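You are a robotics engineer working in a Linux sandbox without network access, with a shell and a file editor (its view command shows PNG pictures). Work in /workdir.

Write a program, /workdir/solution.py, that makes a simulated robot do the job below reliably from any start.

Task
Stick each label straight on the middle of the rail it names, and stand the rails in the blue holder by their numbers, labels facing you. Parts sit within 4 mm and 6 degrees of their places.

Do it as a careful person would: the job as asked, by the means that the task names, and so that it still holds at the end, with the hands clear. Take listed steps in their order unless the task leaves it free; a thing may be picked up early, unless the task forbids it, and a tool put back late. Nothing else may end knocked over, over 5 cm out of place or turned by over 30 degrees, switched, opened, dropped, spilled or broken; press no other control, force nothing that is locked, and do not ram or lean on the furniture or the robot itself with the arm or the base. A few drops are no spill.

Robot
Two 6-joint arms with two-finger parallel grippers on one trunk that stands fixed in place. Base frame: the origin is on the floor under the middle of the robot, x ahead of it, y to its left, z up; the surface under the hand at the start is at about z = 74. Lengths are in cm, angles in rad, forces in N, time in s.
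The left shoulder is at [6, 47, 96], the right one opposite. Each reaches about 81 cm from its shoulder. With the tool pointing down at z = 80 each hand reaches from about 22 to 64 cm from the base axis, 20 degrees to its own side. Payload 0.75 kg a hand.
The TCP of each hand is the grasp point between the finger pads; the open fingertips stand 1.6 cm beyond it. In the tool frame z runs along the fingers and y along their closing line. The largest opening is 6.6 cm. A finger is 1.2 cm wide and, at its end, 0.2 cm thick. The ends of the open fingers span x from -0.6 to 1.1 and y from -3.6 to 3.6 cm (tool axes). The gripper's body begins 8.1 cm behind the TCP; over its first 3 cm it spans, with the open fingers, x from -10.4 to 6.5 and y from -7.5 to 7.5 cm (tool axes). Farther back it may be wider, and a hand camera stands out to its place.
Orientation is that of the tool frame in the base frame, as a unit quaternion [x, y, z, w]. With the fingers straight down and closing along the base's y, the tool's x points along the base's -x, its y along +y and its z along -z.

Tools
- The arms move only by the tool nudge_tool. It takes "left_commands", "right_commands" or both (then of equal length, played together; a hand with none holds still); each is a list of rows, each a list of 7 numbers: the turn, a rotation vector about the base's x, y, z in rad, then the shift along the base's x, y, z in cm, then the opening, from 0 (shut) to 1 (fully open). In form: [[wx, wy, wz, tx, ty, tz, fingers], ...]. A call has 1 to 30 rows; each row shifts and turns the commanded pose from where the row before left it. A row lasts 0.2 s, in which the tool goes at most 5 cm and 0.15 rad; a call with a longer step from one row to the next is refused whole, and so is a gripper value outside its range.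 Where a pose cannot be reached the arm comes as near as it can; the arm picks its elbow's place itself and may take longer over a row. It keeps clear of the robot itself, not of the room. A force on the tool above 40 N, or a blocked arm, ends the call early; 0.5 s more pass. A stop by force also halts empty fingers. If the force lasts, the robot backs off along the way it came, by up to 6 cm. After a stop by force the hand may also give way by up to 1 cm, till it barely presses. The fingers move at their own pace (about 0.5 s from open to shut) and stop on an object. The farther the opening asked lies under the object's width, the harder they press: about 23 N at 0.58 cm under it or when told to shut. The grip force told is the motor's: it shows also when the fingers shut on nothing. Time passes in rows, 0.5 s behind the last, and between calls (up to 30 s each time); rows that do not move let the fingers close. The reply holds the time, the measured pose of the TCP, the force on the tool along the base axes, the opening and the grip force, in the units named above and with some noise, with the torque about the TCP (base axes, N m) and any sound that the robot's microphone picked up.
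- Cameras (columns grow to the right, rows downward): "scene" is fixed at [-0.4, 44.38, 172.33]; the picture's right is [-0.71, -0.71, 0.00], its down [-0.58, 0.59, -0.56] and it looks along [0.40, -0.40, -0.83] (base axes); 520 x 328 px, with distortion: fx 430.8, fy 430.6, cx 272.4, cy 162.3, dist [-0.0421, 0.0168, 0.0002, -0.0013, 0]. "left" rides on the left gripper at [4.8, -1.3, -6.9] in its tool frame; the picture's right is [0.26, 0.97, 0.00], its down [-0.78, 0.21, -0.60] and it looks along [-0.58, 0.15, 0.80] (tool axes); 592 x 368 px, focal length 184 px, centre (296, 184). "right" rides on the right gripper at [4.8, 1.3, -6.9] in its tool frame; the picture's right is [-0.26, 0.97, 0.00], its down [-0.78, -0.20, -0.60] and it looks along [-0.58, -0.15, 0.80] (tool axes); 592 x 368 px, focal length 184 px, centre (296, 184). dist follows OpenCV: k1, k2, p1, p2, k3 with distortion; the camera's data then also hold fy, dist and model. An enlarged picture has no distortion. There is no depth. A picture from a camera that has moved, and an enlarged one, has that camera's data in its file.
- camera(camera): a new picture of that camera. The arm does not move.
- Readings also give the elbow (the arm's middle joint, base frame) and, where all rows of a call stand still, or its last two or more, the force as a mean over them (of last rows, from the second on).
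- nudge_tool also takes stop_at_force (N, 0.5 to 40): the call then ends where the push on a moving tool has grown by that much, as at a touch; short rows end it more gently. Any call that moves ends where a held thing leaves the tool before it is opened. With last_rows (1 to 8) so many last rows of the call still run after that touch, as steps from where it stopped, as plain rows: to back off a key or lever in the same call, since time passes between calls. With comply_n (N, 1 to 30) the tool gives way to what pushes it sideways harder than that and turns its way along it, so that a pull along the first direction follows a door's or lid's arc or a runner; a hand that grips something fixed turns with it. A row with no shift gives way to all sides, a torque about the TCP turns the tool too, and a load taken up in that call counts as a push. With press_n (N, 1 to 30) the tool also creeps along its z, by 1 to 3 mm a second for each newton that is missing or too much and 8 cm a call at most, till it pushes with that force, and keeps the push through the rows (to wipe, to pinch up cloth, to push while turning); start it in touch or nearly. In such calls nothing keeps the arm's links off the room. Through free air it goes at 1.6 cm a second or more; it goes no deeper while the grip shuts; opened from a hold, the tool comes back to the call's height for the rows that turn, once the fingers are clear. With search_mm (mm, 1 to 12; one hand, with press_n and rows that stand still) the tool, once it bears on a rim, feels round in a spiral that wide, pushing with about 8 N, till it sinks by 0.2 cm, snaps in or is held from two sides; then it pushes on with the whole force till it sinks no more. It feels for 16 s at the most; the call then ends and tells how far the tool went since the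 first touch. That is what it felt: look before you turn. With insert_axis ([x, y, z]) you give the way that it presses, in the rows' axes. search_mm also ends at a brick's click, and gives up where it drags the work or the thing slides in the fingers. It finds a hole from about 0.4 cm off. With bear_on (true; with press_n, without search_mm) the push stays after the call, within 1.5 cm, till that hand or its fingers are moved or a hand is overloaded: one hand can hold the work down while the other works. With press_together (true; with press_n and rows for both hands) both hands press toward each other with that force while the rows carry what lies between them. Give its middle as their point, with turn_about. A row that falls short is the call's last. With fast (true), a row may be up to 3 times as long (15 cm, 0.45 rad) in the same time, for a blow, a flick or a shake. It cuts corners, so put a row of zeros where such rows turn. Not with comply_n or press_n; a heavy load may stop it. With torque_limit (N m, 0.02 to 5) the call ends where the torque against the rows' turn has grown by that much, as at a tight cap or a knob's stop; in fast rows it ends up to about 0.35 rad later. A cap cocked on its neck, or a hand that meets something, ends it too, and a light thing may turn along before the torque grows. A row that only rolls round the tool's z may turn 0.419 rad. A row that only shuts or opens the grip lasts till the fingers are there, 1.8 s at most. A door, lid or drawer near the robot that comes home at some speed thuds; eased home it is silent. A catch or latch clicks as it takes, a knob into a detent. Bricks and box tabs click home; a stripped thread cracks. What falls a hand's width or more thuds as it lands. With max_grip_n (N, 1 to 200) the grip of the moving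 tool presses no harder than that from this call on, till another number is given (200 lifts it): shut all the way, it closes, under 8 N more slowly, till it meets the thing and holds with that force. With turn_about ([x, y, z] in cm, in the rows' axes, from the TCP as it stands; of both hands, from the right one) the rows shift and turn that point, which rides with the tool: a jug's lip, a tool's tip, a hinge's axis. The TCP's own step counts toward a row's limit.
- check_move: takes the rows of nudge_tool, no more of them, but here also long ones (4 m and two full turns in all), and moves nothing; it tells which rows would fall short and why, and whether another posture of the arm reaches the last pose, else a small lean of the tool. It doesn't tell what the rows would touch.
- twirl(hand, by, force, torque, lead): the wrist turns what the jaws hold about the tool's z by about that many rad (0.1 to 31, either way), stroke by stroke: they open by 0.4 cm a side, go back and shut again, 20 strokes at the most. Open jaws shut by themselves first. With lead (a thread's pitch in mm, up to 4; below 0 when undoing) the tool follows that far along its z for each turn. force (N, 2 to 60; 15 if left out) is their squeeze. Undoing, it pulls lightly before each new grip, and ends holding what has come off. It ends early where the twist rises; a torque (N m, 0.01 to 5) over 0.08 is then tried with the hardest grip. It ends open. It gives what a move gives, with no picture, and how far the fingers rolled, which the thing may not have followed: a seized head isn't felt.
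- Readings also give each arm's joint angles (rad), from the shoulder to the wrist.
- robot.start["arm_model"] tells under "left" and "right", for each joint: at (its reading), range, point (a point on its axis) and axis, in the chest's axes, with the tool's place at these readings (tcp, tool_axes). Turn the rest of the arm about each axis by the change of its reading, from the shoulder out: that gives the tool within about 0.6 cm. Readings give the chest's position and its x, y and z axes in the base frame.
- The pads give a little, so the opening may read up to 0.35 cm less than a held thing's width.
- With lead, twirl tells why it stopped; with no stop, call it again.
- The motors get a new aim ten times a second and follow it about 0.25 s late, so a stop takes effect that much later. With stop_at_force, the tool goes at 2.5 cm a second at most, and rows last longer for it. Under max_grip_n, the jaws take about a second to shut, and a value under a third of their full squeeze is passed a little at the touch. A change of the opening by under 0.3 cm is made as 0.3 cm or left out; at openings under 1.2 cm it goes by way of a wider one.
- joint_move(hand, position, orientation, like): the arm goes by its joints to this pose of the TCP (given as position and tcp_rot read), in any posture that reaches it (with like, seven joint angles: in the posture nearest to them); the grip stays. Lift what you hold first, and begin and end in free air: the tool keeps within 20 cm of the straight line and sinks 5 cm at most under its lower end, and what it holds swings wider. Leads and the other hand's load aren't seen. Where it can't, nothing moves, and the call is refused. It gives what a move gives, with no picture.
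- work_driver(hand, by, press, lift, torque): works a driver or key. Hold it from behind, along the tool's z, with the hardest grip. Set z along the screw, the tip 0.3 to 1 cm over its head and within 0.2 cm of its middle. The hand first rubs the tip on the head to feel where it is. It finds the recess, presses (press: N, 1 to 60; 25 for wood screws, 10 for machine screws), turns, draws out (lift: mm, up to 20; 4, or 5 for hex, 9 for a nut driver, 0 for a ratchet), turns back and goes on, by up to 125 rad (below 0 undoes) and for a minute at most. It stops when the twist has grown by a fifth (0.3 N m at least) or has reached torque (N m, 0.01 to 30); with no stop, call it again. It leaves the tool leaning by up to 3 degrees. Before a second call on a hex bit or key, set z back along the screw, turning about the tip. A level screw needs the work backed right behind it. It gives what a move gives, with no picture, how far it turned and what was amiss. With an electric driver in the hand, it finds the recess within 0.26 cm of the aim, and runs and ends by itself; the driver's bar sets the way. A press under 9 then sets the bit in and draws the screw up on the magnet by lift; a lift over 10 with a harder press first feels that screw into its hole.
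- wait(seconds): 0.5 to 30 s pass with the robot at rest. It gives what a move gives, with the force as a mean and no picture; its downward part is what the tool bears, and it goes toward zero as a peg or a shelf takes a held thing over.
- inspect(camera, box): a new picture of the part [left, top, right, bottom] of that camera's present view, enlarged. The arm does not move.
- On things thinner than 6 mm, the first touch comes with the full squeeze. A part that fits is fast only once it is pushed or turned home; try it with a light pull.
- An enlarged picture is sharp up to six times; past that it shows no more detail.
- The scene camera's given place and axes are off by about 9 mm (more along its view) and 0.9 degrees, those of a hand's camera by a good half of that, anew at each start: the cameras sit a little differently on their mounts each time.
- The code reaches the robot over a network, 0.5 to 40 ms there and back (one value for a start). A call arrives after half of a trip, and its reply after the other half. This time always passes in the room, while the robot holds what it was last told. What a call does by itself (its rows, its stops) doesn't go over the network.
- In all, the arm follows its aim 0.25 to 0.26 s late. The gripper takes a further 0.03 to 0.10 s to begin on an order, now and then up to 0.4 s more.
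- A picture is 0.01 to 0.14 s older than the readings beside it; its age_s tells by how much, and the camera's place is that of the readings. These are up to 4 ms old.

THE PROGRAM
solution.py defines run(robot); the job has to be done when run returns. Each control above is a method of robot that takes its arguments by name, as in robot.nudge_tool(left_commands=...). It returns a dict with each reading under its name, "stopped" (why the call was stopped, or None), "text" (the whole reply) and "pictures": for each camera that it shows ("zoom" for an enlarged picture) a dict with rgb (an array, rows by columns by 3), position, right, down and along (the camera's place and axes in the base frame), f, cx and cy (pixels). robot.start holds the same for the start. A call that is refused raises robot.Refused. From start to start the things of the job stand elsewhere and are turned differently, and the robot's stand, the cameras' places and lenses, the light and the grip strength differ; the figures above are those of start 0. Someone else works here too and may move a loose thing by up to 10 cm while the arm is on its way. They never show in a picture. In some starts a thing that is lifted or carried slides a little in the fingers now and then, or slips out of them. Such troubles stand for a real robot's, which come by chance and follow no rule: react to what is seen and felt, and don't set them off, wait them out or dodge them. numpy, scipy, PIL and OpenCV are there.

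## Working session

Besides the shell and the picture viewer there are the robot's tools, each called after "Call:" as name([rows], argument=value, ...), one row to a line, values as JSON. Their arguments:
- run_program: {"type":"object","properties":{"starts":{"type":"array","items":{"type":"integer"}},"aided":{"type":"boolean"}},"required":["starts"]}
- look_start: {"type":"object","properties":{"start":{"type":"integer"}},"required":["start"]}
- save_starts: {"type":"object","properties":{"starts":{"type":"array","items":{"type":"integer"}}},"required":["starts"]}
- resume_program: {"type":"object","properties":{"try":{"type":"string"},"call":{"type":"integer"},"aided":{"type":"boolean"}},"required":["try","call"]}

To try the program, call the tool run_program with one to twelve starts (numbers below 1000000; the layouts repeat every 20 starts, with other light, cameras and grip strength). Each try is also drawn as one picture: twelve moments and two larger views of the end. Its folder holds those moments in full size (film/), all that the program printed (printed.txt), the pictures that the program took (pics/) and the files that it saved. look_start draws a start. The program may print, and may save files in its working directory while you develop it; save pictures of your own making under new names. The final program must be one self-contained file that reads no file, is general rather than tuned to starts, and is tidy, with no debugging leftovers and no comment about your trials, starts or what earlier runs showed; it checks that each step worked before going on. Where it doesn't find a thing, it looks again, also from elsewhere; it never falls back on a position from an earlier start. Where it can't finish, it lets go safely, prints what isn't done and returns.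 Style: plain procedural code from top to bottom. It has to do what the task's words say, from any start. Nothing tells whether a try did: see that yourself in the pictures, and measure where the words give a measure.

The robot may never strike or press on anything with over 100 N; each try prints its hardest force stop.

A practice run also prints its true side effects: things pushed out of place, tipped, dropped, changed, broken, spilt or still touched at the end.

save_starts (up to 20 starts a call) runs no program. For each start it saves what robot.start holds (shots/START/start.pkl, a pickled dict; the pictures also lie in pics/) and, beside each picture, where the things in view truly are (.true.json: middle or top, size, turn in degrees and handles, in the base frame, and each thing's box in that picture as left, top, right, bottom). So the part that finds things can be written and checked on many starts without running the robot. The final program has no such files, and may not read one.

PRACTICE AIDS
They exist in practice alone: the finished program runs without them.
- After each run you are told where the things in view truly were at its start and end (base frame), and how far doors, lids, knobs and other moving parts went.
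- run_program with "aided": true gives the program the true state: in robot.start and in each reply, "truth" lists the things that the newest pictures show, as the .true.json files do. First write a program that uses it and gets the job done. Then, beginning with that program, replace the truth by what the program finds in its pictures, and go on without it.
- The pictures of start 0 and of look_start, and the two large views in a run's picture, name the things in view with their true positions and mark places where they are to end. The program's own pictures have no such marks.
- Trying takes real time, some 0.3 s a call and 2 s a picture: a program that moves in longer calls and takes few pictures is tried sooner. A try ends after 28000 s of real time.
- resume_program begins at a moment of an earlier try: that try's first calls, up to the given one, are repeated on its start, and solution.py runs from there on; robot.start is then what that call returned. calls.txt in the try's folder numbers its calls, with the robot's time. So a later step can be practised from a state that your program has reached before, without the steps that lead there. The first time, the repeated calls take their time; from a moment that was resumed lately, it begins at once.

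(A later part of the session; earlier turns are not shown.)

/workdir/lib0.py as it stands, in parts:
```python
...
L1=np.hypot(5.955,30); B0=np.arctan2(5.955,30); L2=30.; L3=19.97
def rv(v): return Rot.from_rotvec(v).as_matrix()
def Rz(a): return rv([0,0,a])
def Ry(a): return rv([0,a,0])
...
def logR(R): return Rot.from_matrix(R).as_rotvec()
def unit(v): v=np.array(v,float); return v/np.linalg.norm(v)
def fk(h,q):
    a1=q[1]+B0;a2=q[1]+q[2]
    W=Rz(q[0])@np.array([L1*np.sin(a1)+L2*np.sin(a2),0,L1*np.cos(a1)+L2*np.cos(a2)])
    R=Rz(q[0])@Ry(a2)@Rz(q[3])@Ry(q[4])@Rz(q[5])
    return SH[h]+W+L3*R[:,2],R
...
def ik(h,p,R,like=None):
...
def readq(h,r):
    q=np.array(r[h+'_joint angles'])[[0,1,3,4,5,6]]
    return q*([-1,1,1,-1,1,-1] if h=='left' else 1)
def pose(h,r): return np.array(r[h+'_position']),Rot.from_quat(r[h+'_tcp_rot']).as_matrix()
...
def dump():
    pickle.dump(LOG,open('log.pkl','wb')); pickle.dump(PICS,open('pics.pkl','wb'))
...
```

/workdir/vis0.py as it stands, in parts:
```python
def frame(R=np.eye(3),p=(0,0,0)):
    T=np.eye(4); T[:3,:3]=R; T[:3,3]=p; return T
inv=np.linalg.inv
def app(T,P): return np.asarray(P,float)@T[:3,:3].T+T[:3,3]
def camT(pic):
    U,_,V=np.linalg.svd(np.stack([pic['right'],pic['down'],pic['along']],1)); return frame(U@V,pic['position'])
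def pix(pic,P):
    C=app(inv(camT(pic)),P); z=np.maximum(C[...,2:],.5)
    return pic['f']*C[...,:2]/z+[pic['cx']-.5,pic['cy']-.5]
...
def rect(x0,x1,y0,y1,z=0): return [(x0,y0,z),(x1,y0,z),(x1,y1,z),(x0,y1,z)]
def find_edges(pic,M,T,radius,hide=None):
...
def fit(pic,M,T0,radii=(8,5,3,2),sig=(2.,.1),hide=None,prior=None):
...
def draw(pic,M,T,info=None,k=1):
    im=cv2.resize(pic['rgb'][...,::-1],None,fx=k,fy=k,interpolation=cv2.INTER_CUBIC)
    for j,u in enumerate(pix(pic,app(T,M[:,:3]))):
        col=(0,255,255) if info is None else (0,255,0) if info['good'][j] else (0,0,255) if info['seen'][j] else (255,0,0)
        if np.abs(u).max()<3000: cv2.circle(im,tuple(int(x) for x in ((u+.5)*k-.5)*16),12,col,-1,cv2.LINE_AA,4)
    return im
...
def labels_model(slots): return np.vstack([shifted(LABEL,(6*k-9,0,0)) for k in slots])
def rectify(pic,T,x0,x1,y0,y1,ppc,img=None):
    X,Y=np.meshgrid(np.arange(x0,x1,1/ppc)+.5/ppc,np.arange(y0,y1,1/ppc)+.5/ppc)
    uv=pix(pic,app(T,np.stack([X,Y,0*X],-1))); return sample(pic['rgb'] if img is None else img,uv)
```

View /workdir/v/m1.png

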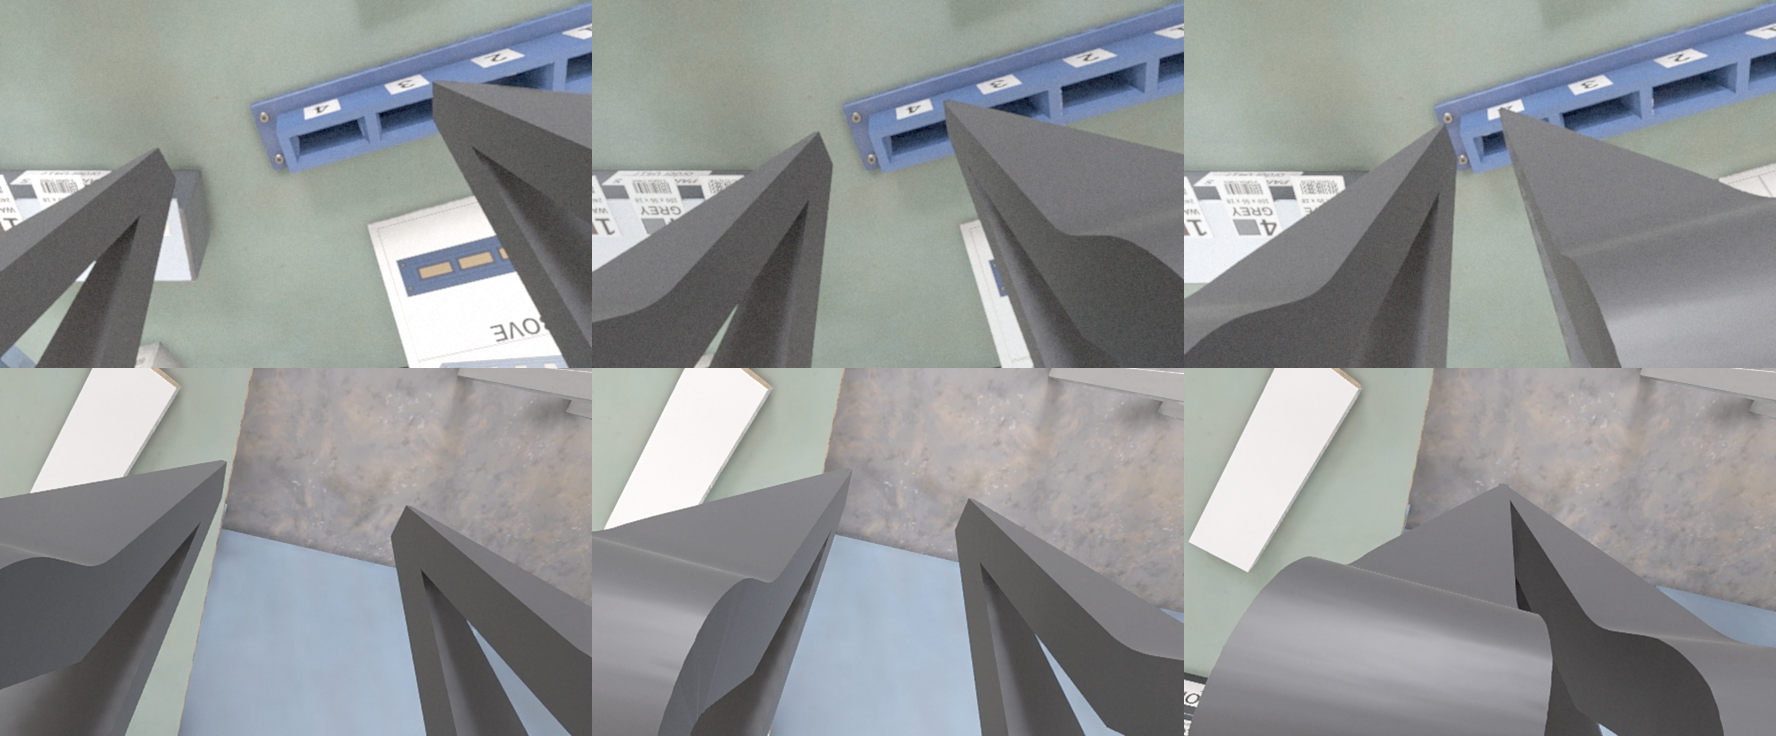

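```bash
cd /workdir; cat > an5.py <<'E'
from lib0 import *
exec(open('vis0.py').read())
from scipy.optimize import least_squares
def fmodel(x,g):
    A,A2,B,B2,A1=x.reshape(5,3); rows=[]
    for s in(1,-1):
        m=lambda p:np.array([p[0],s*(p[1]+g/2),p[2]])
        c=m((A+A2+B+B2)/4)
        for a,b,n in((A1,A2,20),(A,B,8),(B,B2,20)):
            a,b=m(a),m(b); t=unit(b-a); w=c-a; w=unit(w-(w@t)*t)
            rows+=[np.r_[a+(b-a)*k,t,w,-1] for k in np.linspace(.12,.9,n)]
    return np.array(rows)
G=[]
for s in(15,3,17):
    P=pickle.load(open(f'runs/006_start{s}/pics.pkl','rb')); d=pickle.load(open(f'shots/{s}/start.pkl','rb'))
    for h in('right','left'):
        MNT=inv(frame(*pose(h,d)[::-1]))@camT(d['pictures'][h])
        G.append((s,h,MNT,[(P[f'f_{h}_{g}'],P[f'f_{h}_{g}']['r'][h+'_finger_gap']) for g in(1,.7,.45)]))
for s in range(20):
    d=pickle.load(open(f'shots/{s}/start.pkl','rb'))
    if s in(15,3,17): continue
    for h in('right','left'):
        G.append((s,h,inv(frame(*pose(h,d)[::-1]))@camT(d['pictures'][h]),[(d['pictures'][h],6.6)]))
NOM={'right':G[0][2].copy(),'left':G[1][2].copy()}
for h in NOM: NOM[h][:3,3]=np.mean([g[2][:3,3] for g in G if g[1]==h],0); print(h,NOM[h])
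x=np.array([1.2,0,1.6, 2.2,1.6,-2.5, .1,0,1.6, -.45,.2,-3, 1.2,.1,1.6]); x0=x.copy(); C=np.zeros((len(G),6))
def TT(i,c,pic): return camT(pic)@inv(frame(rv(c[3:]),NOM[G[i][1]][:3,3]+c[:3])@frame(NOM[G[i][1]][:3,:3]))
for it,rad in enumerate((14,10,7,5,3,2,2)):
    E=[[find_edges(p,fmodel(x,g),TT(i,C[i],p),rad*p['f']/184) for p,g in G[i][3]] for i in range(len(G))]
    def resi(x,i,c):
        return np.concatenate([((pix(p,app(TT(i,c,p),FM[g][:,:3]))-e[0])*e[1]).sum(1)*e[2]*184/p['f']/.3 for (p,g),e in zip(G[i][3],E[i])])
    for k in range(3):
        gs={g for a in G for p,g in a[3]}; FMs=[{g:fmodel(x+d,g) for g in gs} for d in np.vstack([np.zeros(15),np.eye(15)*1e-3])]
        N=15+6*len(G); A=np.zeros((N,N)); b=np.zeros(N); al=[]
        for i in range(len(G)):
            FM=FMs[0]; e=resi(x,i,C[i]); J=np.zeros((len(e),N))
            for j in range(6): J[:,15+6*i+j]=(resi(x,i,C[i]+np.eye(6)[j]*1e-4)-e)/1e-4
            for j in range(15): FM=FMs[j+1]; J[:,j]=(resi(x,i,C[i])-e)/1e-3
            w=1/(1+(e/rad)**2)**2/4; A+=J.T@(J*w[:,None]); b+=J.T@(w*e); al.append(e)
        W=np.r_[np.tile([1/.5**2,1/.3**2,1/.05**2],5),np.tile([1/.25**2]*3+[1/.006**2]*3,len(G))]; z=np.r_[x-x0,C.ravel()]
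        d=-np.linalg.solve(A+np.diag(W),b+W*z); x=x+d[:15]; C+=d[15:].reshape(-1,6)
    print(rad,np.median(np.abs(np.concatenate(al)))*.3,x)
print(C[:6]); print(C.mean(0),C.std(0)); print([np.median(np.abs(a)).round(1) for a in al])
ims=[draw(p,fmodel(x,g),TT(i,C[i],p)) for i in(4,5) for p,g in G[i][3]]
cv2.imwrite('v/m1.png',np.vstack([np.hstack(ims[:3]),np.hstack(ims[3:])]))
pickle.dump((x,{(g[0],g[1]):c for g,c in zip(G,C)},NOM),open('fing.pkl','wb'))
E
time python3 an5.py
```

```text
right [[-0.257 -0.776 -0.576  4.905]
 [ 0.966 -0.207 -0.153  1.292]
 [ 0.    -0.596  0.803 -7.006]
 [ 0.     0.     0.     1.   ]]
left [[ 0.255 -0.775 -0.577  4.728]
 [ 0.967  0.206  0.151 -1.358]
 [ 0.001 -0.597  0.802 -6.931]
 [ 0.     0.     0.     1.   ]]
14 0.6250371577783448 [-1.022  0.029  1.798  2.264  2.244 -3.134  0.111  0.019  1.758 -1.103  0.357 -3.149  1.124  0.363  1.563]
10 0.32257394592005245 [ 2.176  0.16   1.444  2.006  1.895 -2.474  0.053  0.015  1.551 -1.459  0.442 -3.176  1.081  0.262  1.657]
7 0.13049325485799465 [ 1.445  0.103  1.52   1.943  1.813 -2.463  0.116  0.013  1.543 -1.39   0.412 -2.971  1.067  0.145  1.633]
5 0.08474281742864476 [ 0.87  -0.015  1.529  1.943  1.867 -2.481  0.136  0.003  1.52  -1.419  0.419 -2.996  1.085  0.158  1.618]
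3 0.05451747205107591 [ 0.719  0.009  1.508  1.934  1.912 -2.489  0.135 -0.     1.5   -1.445  0.428 -2.991  1.09   0.175  1.61 ]
2 0.04314626059941141 [ 1.142  0.009  1.501  1.925  1.912 -2.494  0.13  -0.002  1.484 -1.463  0.434 -2.995  1.085  0.169  1.603]
2 0.042123086479148815 [ 1.292  0.011  1.497  1.917  1.904 -2.497  0.126 -0.003  1.47  -1.468  0.434 -2.995  1.078  0.16   1.601]
[[-0.223  0.157  0.166 -0.005 -0.008  0.005]
 [ 0.563 -0.232 -0.288 -0.001  0.004 -0.005]
 [-0.308  0.029  0.898 -0.001 -0.009  0.011]
 [ 0.036  0.25   0.763 -0.01   0.006  0.026]
 [-0.108 -0.1    0.656  0.001 -0.    -0.003]
 [ 0.138 -0.229  0.102  0.001  0.006  0.003]]
[ 0.008 -0.002  0.14   0.     0.     0.001] [0.334 0.191 0.569 0.004 0.004 0.007]
[np.float64(0.2), np.float64(0.1), np.float64(0.2), np.float64(0.0), np.float64(0.2), np.float64(0.1), np.float64(0.1), np.float64(0.0), np.float64(0.1), np.float64(0.0), np.float64(0.0), np.float64(0.2), np.float64(0.2), np.float64(0.2), np.float64(0.3), np.float64(0.2), np.float64(0.2), np.float64(0.2), np.float64(0.3), np.float64(0.0), np.float64(0.1), np.float64(0.2), np.float64(0.1), np.float64(0.0), np.float64(0.0), np.float64(0.2), np.float64(0.2), np.float64(0.1), np.float64(0.8), np.float64(0.2), np.float64(0.1), np.float64(0.0), np.float64(0.0), np.float64(0.0), np.float64(0.3), np.float64(0.2), np.float64(0.1), np.float64(0.0), np.float64(0.2), np.float64(0.1)]
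real	0m5.474s
user	0m7.506s
sys	0m0.358s
```

```bash
cd /workdir; cat >> vis0.py <<'E'
FINGER_EDGES=[((1.08,.16,1.6),(1.92,1.9,-2.5),20),((1.1,.01,1.5),(.126,0,1.47),8),((.126,0,1.47),(-1.468,.434,-2.995),20)]
FINGER_HULLS=[[(1.1,0,1.55),(1.08,.16,1.6),(.1,0,1.5),(1.92,1.9,-2.5),(1.9,.4,-2.5),(-2.8,.8,-6.7),(-2.8,3,-6.7),(2.3,2.8,-4.5)],
 [(1.9,.4,-2.5),(2,2.4,-2.7),(2.9,.5,-3.6),(2.9,2.4,-3.6),(3.2,.6,-4.4),(3.2,2.5,-4.4),(3,.7,-6),(3,2.7,-6),(-1,.7,-6.7),(-1,3,-6.7)]]
def on_finger(P,side,gap): return (np.array(P,float)+[0,gap/2,0])*[1,side,1]
def fingers_model(gap):
    rows=[]
    for s in(1,-1):
        c=on_finger((.4,.6,-.6),s,gap)
        for a,b,n in FINGER_EDGES:
            a,b=on_finger([a,b],s,gap); t=unit(b-a); w=unit(c-a-((c-a)@t)*t)
            rows+=[np.r_[a+(b-a)*k,t,w,-1] for k in np.linspace(.15,.9,n)]
    return np.array(rows)
def finger_mask(pic,Ttool,gap,grow=3):
    m=np.zeros(pic['rgb'].shape[:2],np.uint8)
    for s in(1,-1):
        for H in FINGER_HULLS: cv2.fillConvexPoly(m,cv2.convexHull(pix(pic,app(Ttool,on_finger(H,s,gap))).astype(np.int32)),1)
    k=2*int(grow*pic['f']/184)+1
    return cv2.dilate(m,np.ones((k,k),np.uint8))
def box_model(size,eye,step=.4):
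    """edges of a box about its middle that can be seen from eye"""
    hs=np.array(size)/2; rows=[]
    for a in range(3):
        b,c=(a+1)%3,(a+2)%3
        for sb in(1,-1):
            for sc in(1,-1):
                if max(sb*eye[b]-hs[b],sc*eye[c]-hs[c])<=0: continue
                for s in np.linspace(-hs[a]+.25,hs[a]-.25,max(2,int(size[a]/step))):
                    r=np.zeros(10); r[[a,b,c]]=s,sb*hs[b],sc*hs[c]; r[3+a]=1; r[6+b]=-sb; r[6+c]=-sc; rows.append(r)
    return np.array(rows)
E
cat > an6.py <<'E'
from lib0 import *
exec(open('vis0.py').read())
x,C,NOM=pickle.load(open('fing.pkl','rb')); OBS=[]; ims=[]
for s in(15,3,17):
    P=pickle.load(open(f'runs/006_start{s}/pics.pkl','rb')); d=pickle.load(open(f'shots/{s}/start.pkl','rb'))
    import json; TR={t['name']:t for t in json.load(open(f'shots/{s}/pics/000_scene.true.json'))['things']}
    for n,pic in P.items():
        if n[0]!='k': continue
        _,h,k=n.split('_'); k=int(k); c=C[s,h]; M0=inv(frame(*pose(h,d)[::-1]))@camT(d['pictures'][h])
        M1=frame(rv(c[3:]),NOM[h][:3,3]+c[:3])@frame(NOM[h][:3,:3])
        Tt=camT(pic)@inv(M0); Tc=Tt@M1
        pic.update(position=Tc[:3,3],right=Tc[:3,0],down=Tc[:3,1],along=Tc[:3,2])
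        hide=finger_mask(pic,Tt,6.6)
        names={'right':['L','L','grey rail','L','walnut rail'],'left':['white rail','oak rail','walnut rail']}[h]; nm=names[k%len(names)]
        if nm=='L':
            c=np.array([TR[a+' rail label']['centre'] for a in('white','grey','walnut','oak')]); v=c[3]-c[0]
            T0=frame(Rz(np.radians(TR['oak rail label']['yaw'])),c.mean(0)-[0,0,.05]); M=labels_model(range(4))
        else:
            T0=frame(Rz(np.radians(TR[nm]['yaw'])),TR[nm]['centre']); M=box_model(TR[nm]['size'],app(inv(T0),pic['position']))
        best=None
        for roll in(-5,0,5):
          for dx,dy in((0,0),(1,0),(-1,0),(0,1),(0,-1)):
            E=frame(p=(dx,dy,0))@Tt@frame(Rz(np.radians(roll)))@inv(Tt)
            T,i=fit(pic,M,E@T0,radii=(8,5,3,2,2),hide=hide)
            if best is None or i['n']>best[1]['n']: best=T,i
        T,i=best; E=inv(Tt)@T0@inv(T)@Tt
        print(s,h,k,nm,i['n'],round(i['share'],2),'rot',np.degrees(logR(E[:3,:3])).round(1),'tcp',(Tt[:3,:3]@E[:3,3]).round(2),np.degrees(i['sd'][3:]).round(1))
        OBS.append(dict(s=s,h=h,nm=nm,T0=T0,T=T,Tt=Tt,i=i,q=readq(h,pic['r']),k=k))
        if s==17 and k<6:
            im=draw(pic,M,T,i); cs,_=cv2.findContours(hide,cv2.RETR_LIST,cv2.CHAIN_APPROX_NONE); cv2.drawContours(im,cs,-1,(255,0,255)); ims.append(im)
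ims=ims[:5]+ims[6:7]
cv2.imwrite('v/m1.png',np.vstack([np.hstack(ims[:3]),np.hstack(ims[3:])]))
pickle.dump(OBS,open('obs.pkl','wb'))
E
time python3 an6.py | awk '$1==17'
```

```text
17 right 0 L 381 0.9 rot [-2.1 -0.1  1.7] tcp [ 0.46 -0.11 -0.26] [1.2 0.4 0.1]
17 right 1 L 385 0.91 rot [-1.7 -1.   1.7] tcp [ 0.56 -0.01 -0.31] [1.4 0.4 0.1]
17 right 2 grey rail 78 0.94 rot [ 2.1 -2.2  2.7] tcp [-0.45  0.13 -0.08] [2.1 5.1 0.3]
17 right 3 L 350 0.91 rot [-2.  -0.9  1.8] tcp [ 0.4   0.16 -0.45] [1.1 0.4 0.1]
17 right 4 walnut rail 148 0.94 rot [-1.6  2.8  1.5] tcp [1.17 0.85 0.3 ] [1.7 1.6 0.2]
17 right 5 L 219 0.89 rot [-0.9 -1.3  2.2] tcp [0.75 0.41 0.03] [2.  1.4 0.3]
17 right 6 L 320 0.89 rot [ 1.9 -0.8  1.7] tcp [ 0.    0.38 -0.2 ] [1.8 0.7 0.2]
17 right 7 grey rail 129 0.96 rot [ 2.8 -2.1  2.9] tcp [-0.17 -0.05 -0.02] [1.6 0.9 0.2]
17 right 8 L 369 0.88 rot [-1.6 -0.5  2.2] tcp [ 0.65 -0.35  0.03] [1.  0.4 0.1]
17 right 9 walnut rail 145 0.85 rot [0.3 2.9 1.9] tcp [ 0.22  1.88 -0.34] [1.2 1.1 0.2]
17 right 10 L 313 0.89 rot [-0.5  0.8  3. ] tcp [ 0.71 -0.65  0.09] [1.1 0.4 0.2]
17 right 11 L 300 0.82 rot [ 1.9 -1.5  2.2] tcp [ 0.34 -0.24  0.16] [0.7 0.4 0.2]
17 right 12 grey rail 116 0.97 rot [-0.6  1.3  2.9] tcp [-0.18  0.1  -0.15] [2.1 1.2 0.3]
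17 right 13 L 325 0.88 rot [-0.5  0.6  2.9] tcp [ 0.66 -0.62  0.09] [1.1 0.4 0.2]
17 right 14 walnut rail 116 0.97 rot [-2.5  0.6  3.6] tcp [-1.22 -0.37 -0.25] [1.4 3.2 0.2]
17 right 15 L 355 0.91 rot [-1.2  1.6  1.6] tcp [-0.01 -0.16 -0.35] [1.3 0.5 0.1]
17 right 16 L 345 0.88 rot [-0.3 -2.   1.6] tcp [ 0.43  0.24 -0.25] [1.9 0.6 0.2]
17 right 17 grey rail 82 0.96 rot [-0.   1.5  2.8] tcp [ 0.16  0.37 -0.06] [1.9 4.6 0.3]
17 right 18 L 247 0.61 rot [ 2.4 -0.5  2. ] tcp [ 1.3  -0.67 -0.52] [1.2 0.3 0.1]
17 right 19 walnut rail 107 0.97 rot [ 0.2 -0.9  1.7] tcp [-0.54  0.71 -0.48] [2.  3.9 0.3]
17 right 20 L 357 0.88 rot [-1.8  1.   1.6] tcp [ 0.4  -0.25 -0.24] [1.7 0.5 0.1]
17 right 21 L 363 0.97 rot [ 2.4 -0.3  2. ] tcp [-0.61 -0.09 -0.55] [0.7 0.2 0.1]
17 right 22 grey rail 94 0.97 rot [-0.2  1.5  2.7] tcp [ 0.24  0.4  -0.04] [1.9 3.9 0.3]
17 right 23 L 237 0.97 rot [ 1.  -1.5  2.2] tcp [ 0.15  0.22 -0.13] [1.6 0.7 0.2]
17 right 24 walnut rail 159 0.92 rot [3.6 8.5 1.6] tcp [-0.    3.61 -0.03] [0.9 0.9 0.2]
17 left 0 white rail 134 0.96 rot [ 2.4 -1.2 -1.1] tcp [-0.43 -0.39  0.13] [1.3 1.  0.7]
17 left 1 oak rail 112 1.0 rot [ 0.2 -2.3 -1.7] tcp [ 0.21  0.71 -0.15] [1.1 2.2 0.2]
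17 left 2 walnut rail 113 1.0 rot [-3.9 -0.6  1.1] tcp [ 0.01 -0.39  0.07] [1.3 3.3 0.2]
17 left 3 white rail 144 1.0 rot [ 0.8  1.7 -1. ] tcp [ 0.13 -0.12 -0.41] [0.7 2.6 0.1]
17 left 4 oak rail 141 1.0 rot [-0.8 -1.2 -1.7] tcp [ 0.36  0.91 -0.12] [1.3 0.9 0.2]
17 left 5 walnut rail 195 0.91 rot [-0.8  2.7 -0.6] tcp [ 0.31 -0.16 -0.37] [0.7 1.1 0.1]
17 left 6 white rail 149 1.0 rot [ 0.   2.  -1.5] tcp [ 0.8   0.26 -0.27] [1.3 1.  0.2]
17 left 7 oak rail 142 0.99 rot [-0.9  2.  -1.5] tcp [ 0.19  0.   -0.35] [1.4 1.  0.7]
17 left 8 walnut rail 148 0.97 rot [ 3.  -0.4 -1.3] tcp [-0.2   0.31 -0.12] [1.9 1.7 0.3]
17 left 9 white rail 115 1.0 rot [ 0.4  1.6 -1.6] tcp [ 0.24  0.14 -0.23] [1.  3.  0.2]
17 left 10 oak rail 169 1.0 rot [-0.1 -0.8 -1.9] tcp [ 0.23  1.2  -0.12] [1.2 0.8 0.1]
17 left 11 walnut rail 147 0.97 rot [ 2.2 -1.1 -0.9] tcp [-0.22  0.42 -0.17] [1.3 1.  0.5]
real	0m21.355s
user	0m20.063s
sys	0m0.257s
```

View /workdir/v/m1.png

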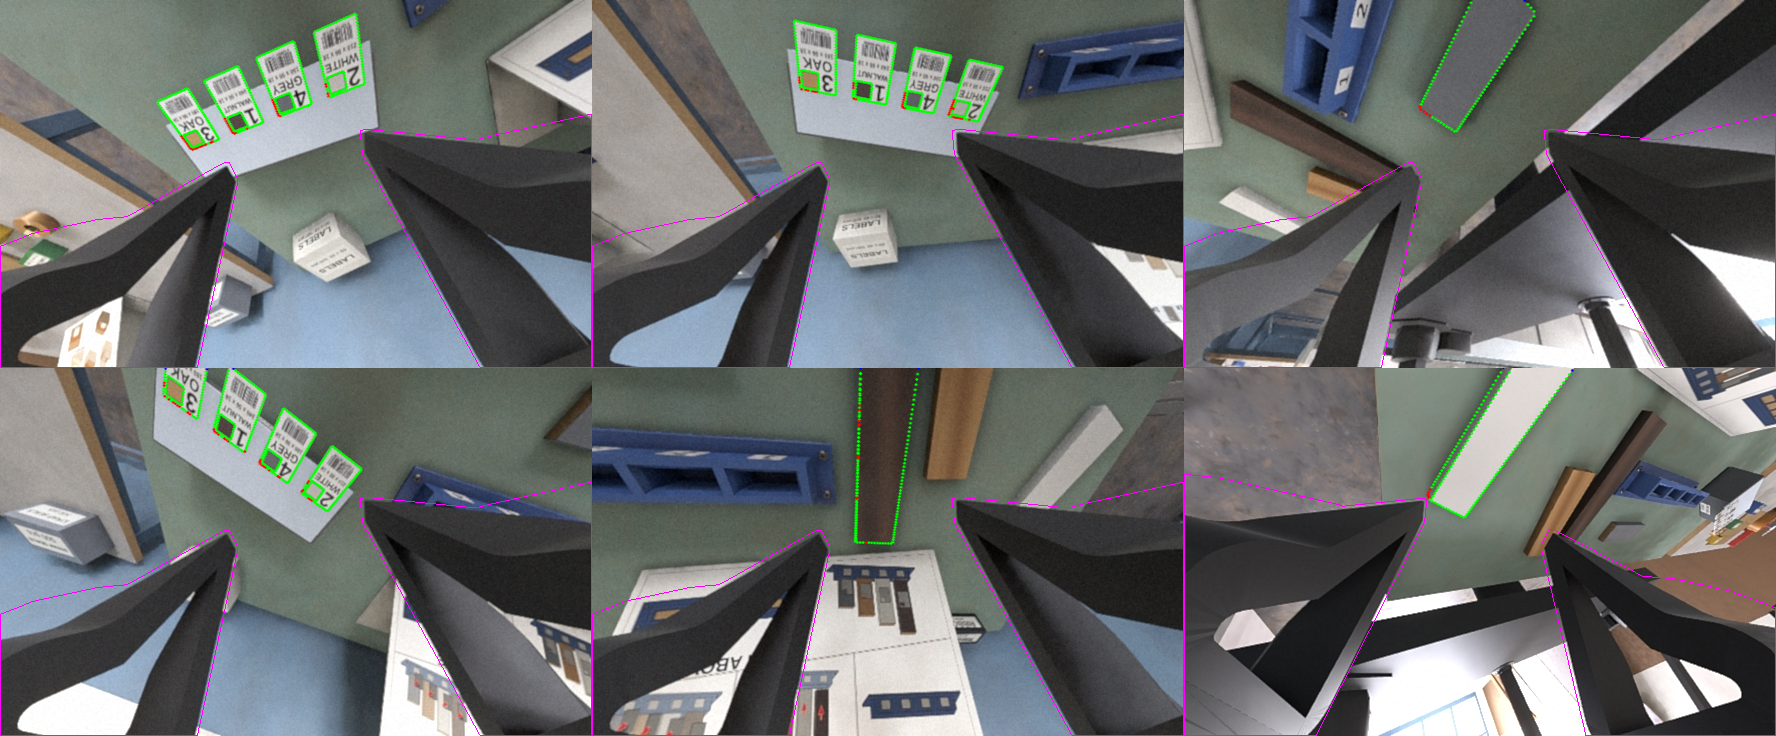

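```bash
cd /workdir; cat > an7.py <<'E'
from lib0 import *
exec(open('vis0.py').read())
from scipy.optimize import least_squares
O=pickle.load(open('obs.pkl','rb'))
def grav(q):
    a1=q[1]+B0;a2=q[1]+q[2]; R4=Rz(q[0])@Ry(a2); R5=R4@Rz(q[3]); R=R5@Ry(q[4])@Rz(q[5])
    W=Rz(q[0])@np.array([L1*np.sin(a1)+L2*np.sin(a2),0,0]); E=Rz(q[0])@np.array([L1*np.sin(a1),0,0]); C=W+R@[-1,0,8]; g=np.array([0,0,-1.]); y=Rz(q[0])[:,1]
    t=lambda P,O,ax:np.cross(P-O,g)@ax
    return np.array([0,(t(C,0,y)+.6*t((E+W)/2,0,y)+.5*t(E/2,0,y))/60,(t(C,E,y)+.6*t((E+W)/2,E,y))/40,t(C,W,R4[:,2])/8,t(C,W,R5[:,1])/8,t(C,W,R[:,2])/8])
def model(x,o):
    q=ik(o['h'],o['Tt'][:3,3],o['Tt'][:3,:3],o['q']); p,R=fk(o['h'],q+x[:6]+x[6:12]*grav(q))
    return frame(R,p)@frame(rv(x[15:18]),x[12:15])
for name,sg in(('offsets only',[.03]*6+[1e-5]*6+[.03]*3+[.005]*3),('grav',[.03]*6+[.03]*6+[.03]*3+[.005]*3),('tool',[.03]*6+[.03]*6+[.5]*3+[.05]*3),('tool small',[.006]*6+[.01]*6+[.3]*3+[.06]*3)):
  print(name)
  for s,h in((15,'right'),(17,'right'),(15,'left'),(17,'left')):
    oo=[o for o in O if o['s']==s and o['h']==h and o['i']['share']>.75]
    names=sorted({o['nm'] for o in oo})
    for o in oo: o['W']=np.linalg.cholesky(inv(inv(o['i']['A'])/9+np.diag([.08**2]*3+[.004**2]*3))).T
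    def err(x,o):
        k=18+3*names.index(o['nm']); T0=o['T0']@frame(Rz(x[k+2]),(x[k],x[k+1],0))
        D=inv(o['T'])@o['Tt']@inv(model(x,o))@T0; return np.r_[D[:3,3],logR(D[:3,:3])]
    S_=np.array(sg+[.04,.04,.005]*len(names))
    r=least_squares(lambda x:np.r_[np.concatenate([o['W']@err(x,o) for o in oo]),x/S_],np.zeros(len(S_)),loss='soft_l1',x_scale=S_)
    E=np.array([err(r.x,o) for o in oo]); L=np.array([o['nm']=='L' or h=='left' for o in oo])
    print(s,h,len(oo),round(r.cost),'off',np.degrees(r.x[:6]).round(1),'g',np.degrees(r.x[6:12]).round(1),r.x[12:15].round(2),np.degrees(r.x[15:18]).round(1),'res',E[L,:3].std(0).round(2),np.degrees(E[L,3:]).std(0).round(2))
E
time python3 an7.py
```

```text
offsets only
15 right 25 144 off [ 0.3  0.7 -0.5 -1.5  0.6 -4.5] g [ 0. -0. -0. -0. -0. -0.] [-0.25  0.05  0.03] [ 0.2 -0.1 -0. ] res [0.06 0.04 0.04] [0.2  0.2  0.14]Traceback (most recent call last):
  File "/workdir/an7.py", line 23, in <module>
    r=least_squares(lambda x:np.r_[np.concatenate([o['W']@err(x,o) for o in oo]),x/S_],np.zeros(len(S_)),loss='soft_l1',x_scale=S_)
    return func(*args, **kwargs)
    vector_fun = VectorFunction(
        fun_wrapped,
    ...<6 lines>...
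        workers=workers
    )
    self._update_fun()
    ~~~~~~~~~~~~~~~~^^
    self.f = self.fun_wrapped(xp_copy(self.x))
             ~~~~~~~~~~~~~~~~^^^^^^^^^^^^^^^^^
    return np.atleast_1d(self.fun(x))
                         ~~~~~~~~^^^
    return self.f(x, *self.args, **self.kwargs)
           ~~~~~~^^^^^^^^^^^^^^^^^^^^^^^^^^^^^^
  File "/workdir/an7.py", line 23, in <lambda>
    r=least_squares(lambda x:np.r_[np.concatenate([o['W']@err(x,o) for o in oo]),x/S_],np.zeros(len(S_)),loss='soft_l1',x_scale=S_)
                                                          ~~~^^^^^
  File "/workdir/an7.py", line 21, in err
    D=inv(o['T'])@o['Tt']@inv(model(x,o))@T0; return np.r_[D[:3,3],logR(D[:3,:3])]
                              ~~~~~^^^^^
  File "/workdir/an7.py", line 11, in model
    q=ik(o['h'],o['Tt'][:3,3],o['Tt'][:3,:3],o['q']); p,R=fk(o['h'],q+x[:6]+x[6:12]*grav(q))
                                                                    ~^~~~~~
TypeError: unsupported operand type(s) for +: 'NoneType' and 'float'

real	0m3.938s
user	0m3.734s
sys	0m0.099s
```

```bash
cd /workdir; sed -i "s/q=ik(o\['h'\],o\['Tt'\]\[:3,3\],o\['Tt'\]\[:3,:3\],o\['q'\]); p,R/q=ik(o['h'],o['Tt'][:3,3],o['Tt'][:3,:3],o['q']); q=o['q'] if q is None else q; p,R/" an7.py; time python3 an7.py
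```

```text
offsets only
15 right 25 144 off [ 0.3  0.7 -0.5 -1.5  0.6 -4.5] g [ 0. -0. -0. -0. -0. -0.] [-0.25  0.05  0.03] [ 0.2 -0.1 -0. ] res [0.06 0.04 0.04] [0.2  0.2  0.14]
17 right 24 109 off [-0.6  0.1  0.3  2.  -0.9  1.1] g [-0. -0.  0.  0. -0. -0.] [-0.25  0.02  0.  ] [ 0.1 -0.1  0. ] res [0.02 0.03 0.06] [0.66 0.3  0.07]
15 left 12 162 off [ 0.3  0.3 -0.4 -1.1  0.3 -0.4] g [-0.  0.  0.  0. -0. -0.] [-0.21  0.01 -0.01] [ 0.2 -0.2 -0. ] res [0.14 0.44 0.77] [1.51 3.94 0.27]
17 left 12 45 off [ 0.1  0.7 -0.8  1.2  1.5 -1.6] g [-0. -0.  0. -0. -0.  0.] [-0.29  0.02  0.01] [ 0.1 -0.1 -0. ] res [0.06 0.15 0.12] [0.28 1.14 0.05]
grav
15 right 25 136 off [ 0.3  1.2  0.1 -1.5  0.7 -4.4] g [-0.  -0.3 -0.8 -0.4 -0.3 -0.2] [-0.21  0.05  0.  ] [ 0.2  0.  -0. ] res [0.04 0.05 0.05] [0.21 0.22 0.11]
17 right 24 107 off [-0.6  0.3 -0.4  2.1 -0.9  1.1] g [ 0.  -0.1  0.7  0.1 -0.4 -0.4] [-0.25  0.02 -0.  ] [ 0.1 -0.1  0. ] res [0.02 0.02 0.07] [0.68 0.3  0.07]
15 left 12 160 off [ 0.4 -0.2 -1.1 -1.1  0.3 -0.4] g [-0.   0.3  0.8  0.6  0.3 -0.2] [-0.27  0.02 -0.  ] [ 0.3 -0.3 -0. ] res [0.13 0.42 0.76] [1.5  3.87 0.23]
17 left 12 42 off [ 0.1  1.5 -2.2  1.2  1.5 -1.5] g [-0.  -0.6  1.5 -0.4 -0.7  0.4] [-0.26  0.01  0.  ] [ 0.1 -0.  -0. ] res [0.05 0.17 0.1 ] [0.24 1.15 0.07]
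tool
15 right 25 126 off [ 0.3  1.2  0.1 -1.5  0.7 -0.9] g [ 0.  -0.3 -0.8 -0.4 -0.2  0.1] [-0.26  0.11 -0.  ] [ 0.3  0.1 -3.6] res [0.04 0.04 0.05] [0.2  0.21 0.11]
17 right 24 98 off [-0.6  0.4 -0.5  2.1 -0.9  0.3] g [-0.  -0.2  0.8  0.1 -0.3 -0.1] [-0.29  0.05 -0.04] [0.2 0.  0.8] res [0.02 0.02 0.07] [0.67 0.31 0.06]
15 left 12 145 off [ 0.3 -1.  -1.7 -0.9  0.  -0.2] g [ 0.   0.5  2.1  1.5  0.4 -0.2] [-0.5   0.25  0.25] [ 1.  -0.1 -0.4] res [0.12 0.39 0.76] [1.44 3.5  0.24]
17 left 12 30 off [ 0.1  1.1 -2.3  1.2  1.5 -0.4] g [ 0.  -0.4  1.7 -0.2 -0.3  0.6] [-0.45  0.1   0.13] [ 0.3  0.3 -1.2] res [0.04 0.18 0.08] [0.4  1.04 0.08]
tool small
15 right 25 133 off [ 0.3  0.9  0.  -1.4  0.6 -0. ] g [ 0.  -0.2 -0.6 -0.3 -0.2 -0. ] [-0.26  0.12  0.05] [ 0.3  0.  -4.6] res [0.04 0.04 0.04] [0.22 0.21 0.1 ]
17 right 24 106 off [-0.6  0.2 -0.1  2.  -0.8  0. ] g [ 0.  -0.1  0.3  0.1 -0.1 -0. ] [-0.3   0.04  0.01] [ 0.2 -0.   1.1] res [0.02 0.03 0.06] [0.66 0.3  0.06]
15 left 12 150 off [ 0.3 -0.3 -0.2 -0.8  0.2 -0. ] g [-0.   0.4  0.   0.8  0.1 -0. ] [-0.45  0.18 -0.02] [ 0.7 -0.  -0.6] res [0.12 0.39 0.75] [1.45 3.64 0.24]
17 left 12 37 off [ 0.1  0.2 -0.2  1.1  1.3 -0. ] g [-0.   0.  -0.1 -0.1  0.1  0.1] [-0.45  0.1   0.2 ] [ 0.3  0.3 -1.6] res [0.03 0.18 0.1 ] [0.43 1.07 0.12]
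real	0m40.951s
user	0m38.086s
sys	0m0.107s
```

```bash
cd /workdir; cat > an8.py <<'E'
from lib0 import *
exec(open('vis0.py').read())
x,C,NOM=pickle.load(open('fing.pkl','rb'))
P=pickle.load(open('runs/006_start17/pics.pkl','rb')); d=pickle.load(open('shots/17/start.pkl','rb')); h='right'
c=C[17,h]; M0=inv(frame(*pose(h,d)[::-1]))@camT(d['pictures'][h]); M1=frame(rv(c[3:]),NOM[h][:3,3]+c[:3])@frame(NOM[h][:3,:3])
for n,pic in P.items():
    if '_right_' not in n: continue
    Tt=camT(pic)@inv(M0); q=ik(h,Tt[:3,3],Tt[:3,:3],readq(h,pic['r'])); q=readq(h,pic['r']) if q is None else q
    p,R=fk(h,q+np.radians([-0.6,0.1,0.3,2.,-0.9,1.1])); Tc=frame(R,p)@frame(rv(np.radians([.1,-.1,0])),(-.25,.02,0))@M1
    pic.update(position=Tc[:3,3],right=Tc[:3,0],down=Tc[:3,1],along=Tc[:3,2]); pic['hide']=finger_mask(pic,Tc@inv(M1),6.6)
P={k:v for k,v in P.items() if '_right_' in k}
pickle.dump(P,open('cal17.pkl','wb'))
ims=[]
for z in(77,78,79,80):
    T=frame(Rz(-np.pi/2),(45,-22,z)); A=[];W=[]
    for n,pic in P.items():
        if n[0]!='k':continue
        W.append(rectify(pic,T,-20,20,-8,8,18,np.pad(1-pic['hide'][1:-1,1:-1],1))>0); A.append(rectify(pic,T,-20,20,-8,8,18))
    A=np.array(A,float); A[~np.array(W)]=np.nan; ims.append(np.nanmedian(A,0)[::-1,:,::-1])
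cv2.imwrite('v/m1.png',np.vstack([np.hstack(ims[:2]),np.hstack(ims[2:])]).astype(np.uint8))
E
python3 an8.py
```

```text
(no output)
```

View /workdir/v/m1.png

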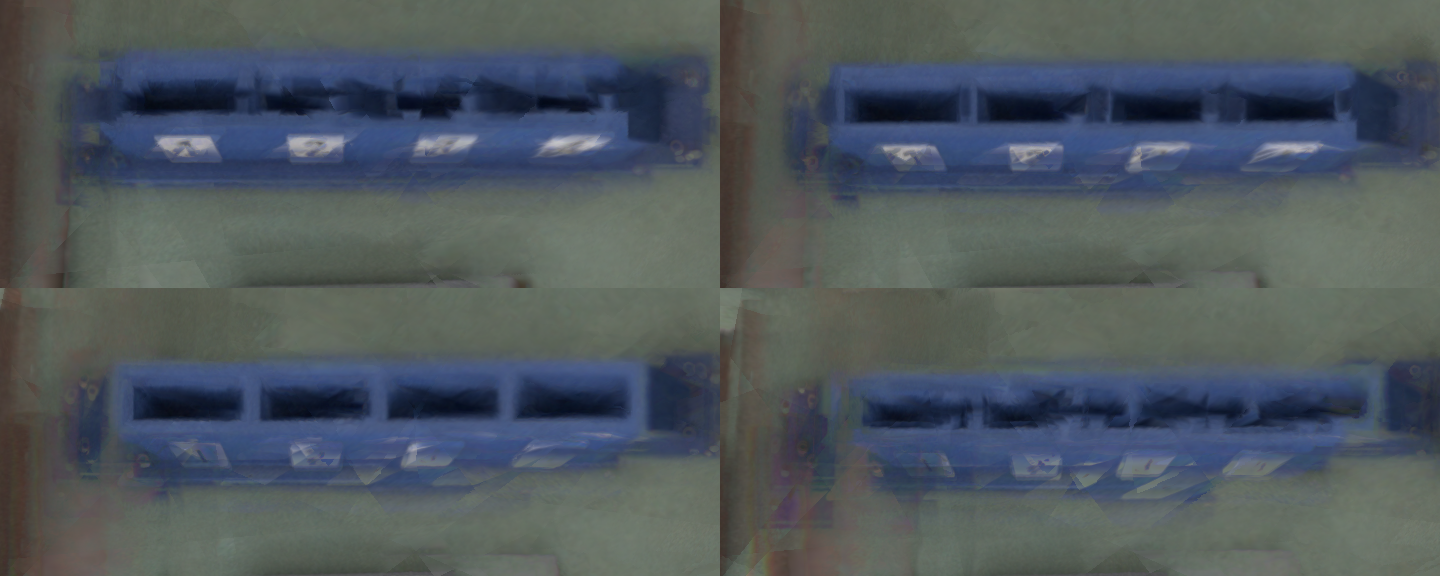

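```bash
cd /workdir; cat > an9.py <<'E'
from lib0 import *
exec(open('vis0.py').read())
from scipy.optimize import least_squares
P=pickle.load(open('cal17.pkl','rb'))
def model(x):
    X,Y,yaw,zt,a,b,c,d,pitch,A,B,zb,w,z0,z1=x
    def ol(C,s,ns,sides=range(4)):
        C=np.array(C,float); out=[]
        for k in sides:
            p,q=C[k],C[(k+1)%4]; t=unit(q-p); n=C.mean(0)-p; n=unit(n-(n@t)*t)
            out+=[np.r_[p+(q-p)*u,t,n,s] for u in np.linspace(.1,.9,ns[k%2])]
        return np.array(out)
    M=[ol(rect(-a,a,-b,b,zt),0,(40,6)),ol(rect(-A,A,-B,B,zb),0,(40,8),(0,1,3))]
    for k in range(4):
        m=(k-1.5)*pitch; M+=[ol(rect(m-c,m+c,-d,d,zt),-1,(10,4)),ol([(m-w,-b,z0),(m+w,-b,z0),(m+w,-b,z1),(m-w,-b,z1)],1,(5,5))]
    return np.vstack(M),frame(Rz(yaw-np.pi/2),(X,Y,74))
x=np.array([46.9,-23.05,0,5,14.65,1.95,3,1.15,7.1,16.7,3.2,.5,1.3,1.4,4]); pics=[p for n,p in P.items() if n[0]=='k' or n[-2:]=='_1']
for rad in(5,4,3,2,2,2):
    M,T=model(x); E=[find_edges(p,M,T,rad,p['hide']) for p in pics]
    def res(z):
        M,T=model(z[:15]); return np.r_[np.concatenate([((pix(p,app(T,M[:,:3]+z[15+3*i:18+3*i]))-e[0])*e[1]).sum(1)*e[2] for i,(p,e) in enumerate(zip(pics,E))]),z[15:]*20]
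    r=least_squares(res,np.r_[x,np.zeros(3*len(pics))],loss='cauchy',f_scale=rad/6,max_nfev=8); x=r.x[:15]; print(x)
M,T=model(x); order=np.argsort([-e[2].sum() for e in E]); ims=[]
for i in [order[0],len(pics)*0]:
    p=pics[i]; u=pix(p,app(T,[(0,0,3)]))[0]; im=draw(p,M,T,k=3); a=int(np.clip(u[0]*3-400,0,592*3-800)); b=int(np.clip(u[1]*3-250,0,368*3-500)); ims.append(im[b:b+500,a:a+800])
cv2.imwrite('v/m1.png',np.clip(np.hstack(ims)*1.5,0,255).astype(np.uint8))
E
python3 an9.py
```

```text
[ 46.941 -23.132   0.001   4.844  14.715   2.017   3.106   1.155   7.142  16.921   3.222   0.435   1.532   1.27    4.112]
[ 46.956 -23.115   0.002   4.863  14.733   2.022   3.117   1.174   7.163  16.995   3.225   0.485   1.541   1.276   4.118]
[ 46.99  -23.091   0.002   4.782  14.745   2.015   3.117   1.199   7.174  17.053   3.214   0.571   1.542   1.119   3.981]
[ 46.987 -23.094   0.002   4.803  14.731   2.002   3.12    1.203   7.17   17.089   3.241   0.699   1.537   1.122   3.973]
[ 46.991 -23.087   0.003   4.813  14.729   1.995   3.112   1.208   7.172  17.13    3.266   0.784   1.538   1.114   3.958]
[ 46.984 -23.084   0.003   4.82   14.733   1.988   3.114   1.216   7.17   17.206   3.298   0.911   1.54    1.124   3.972]
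```

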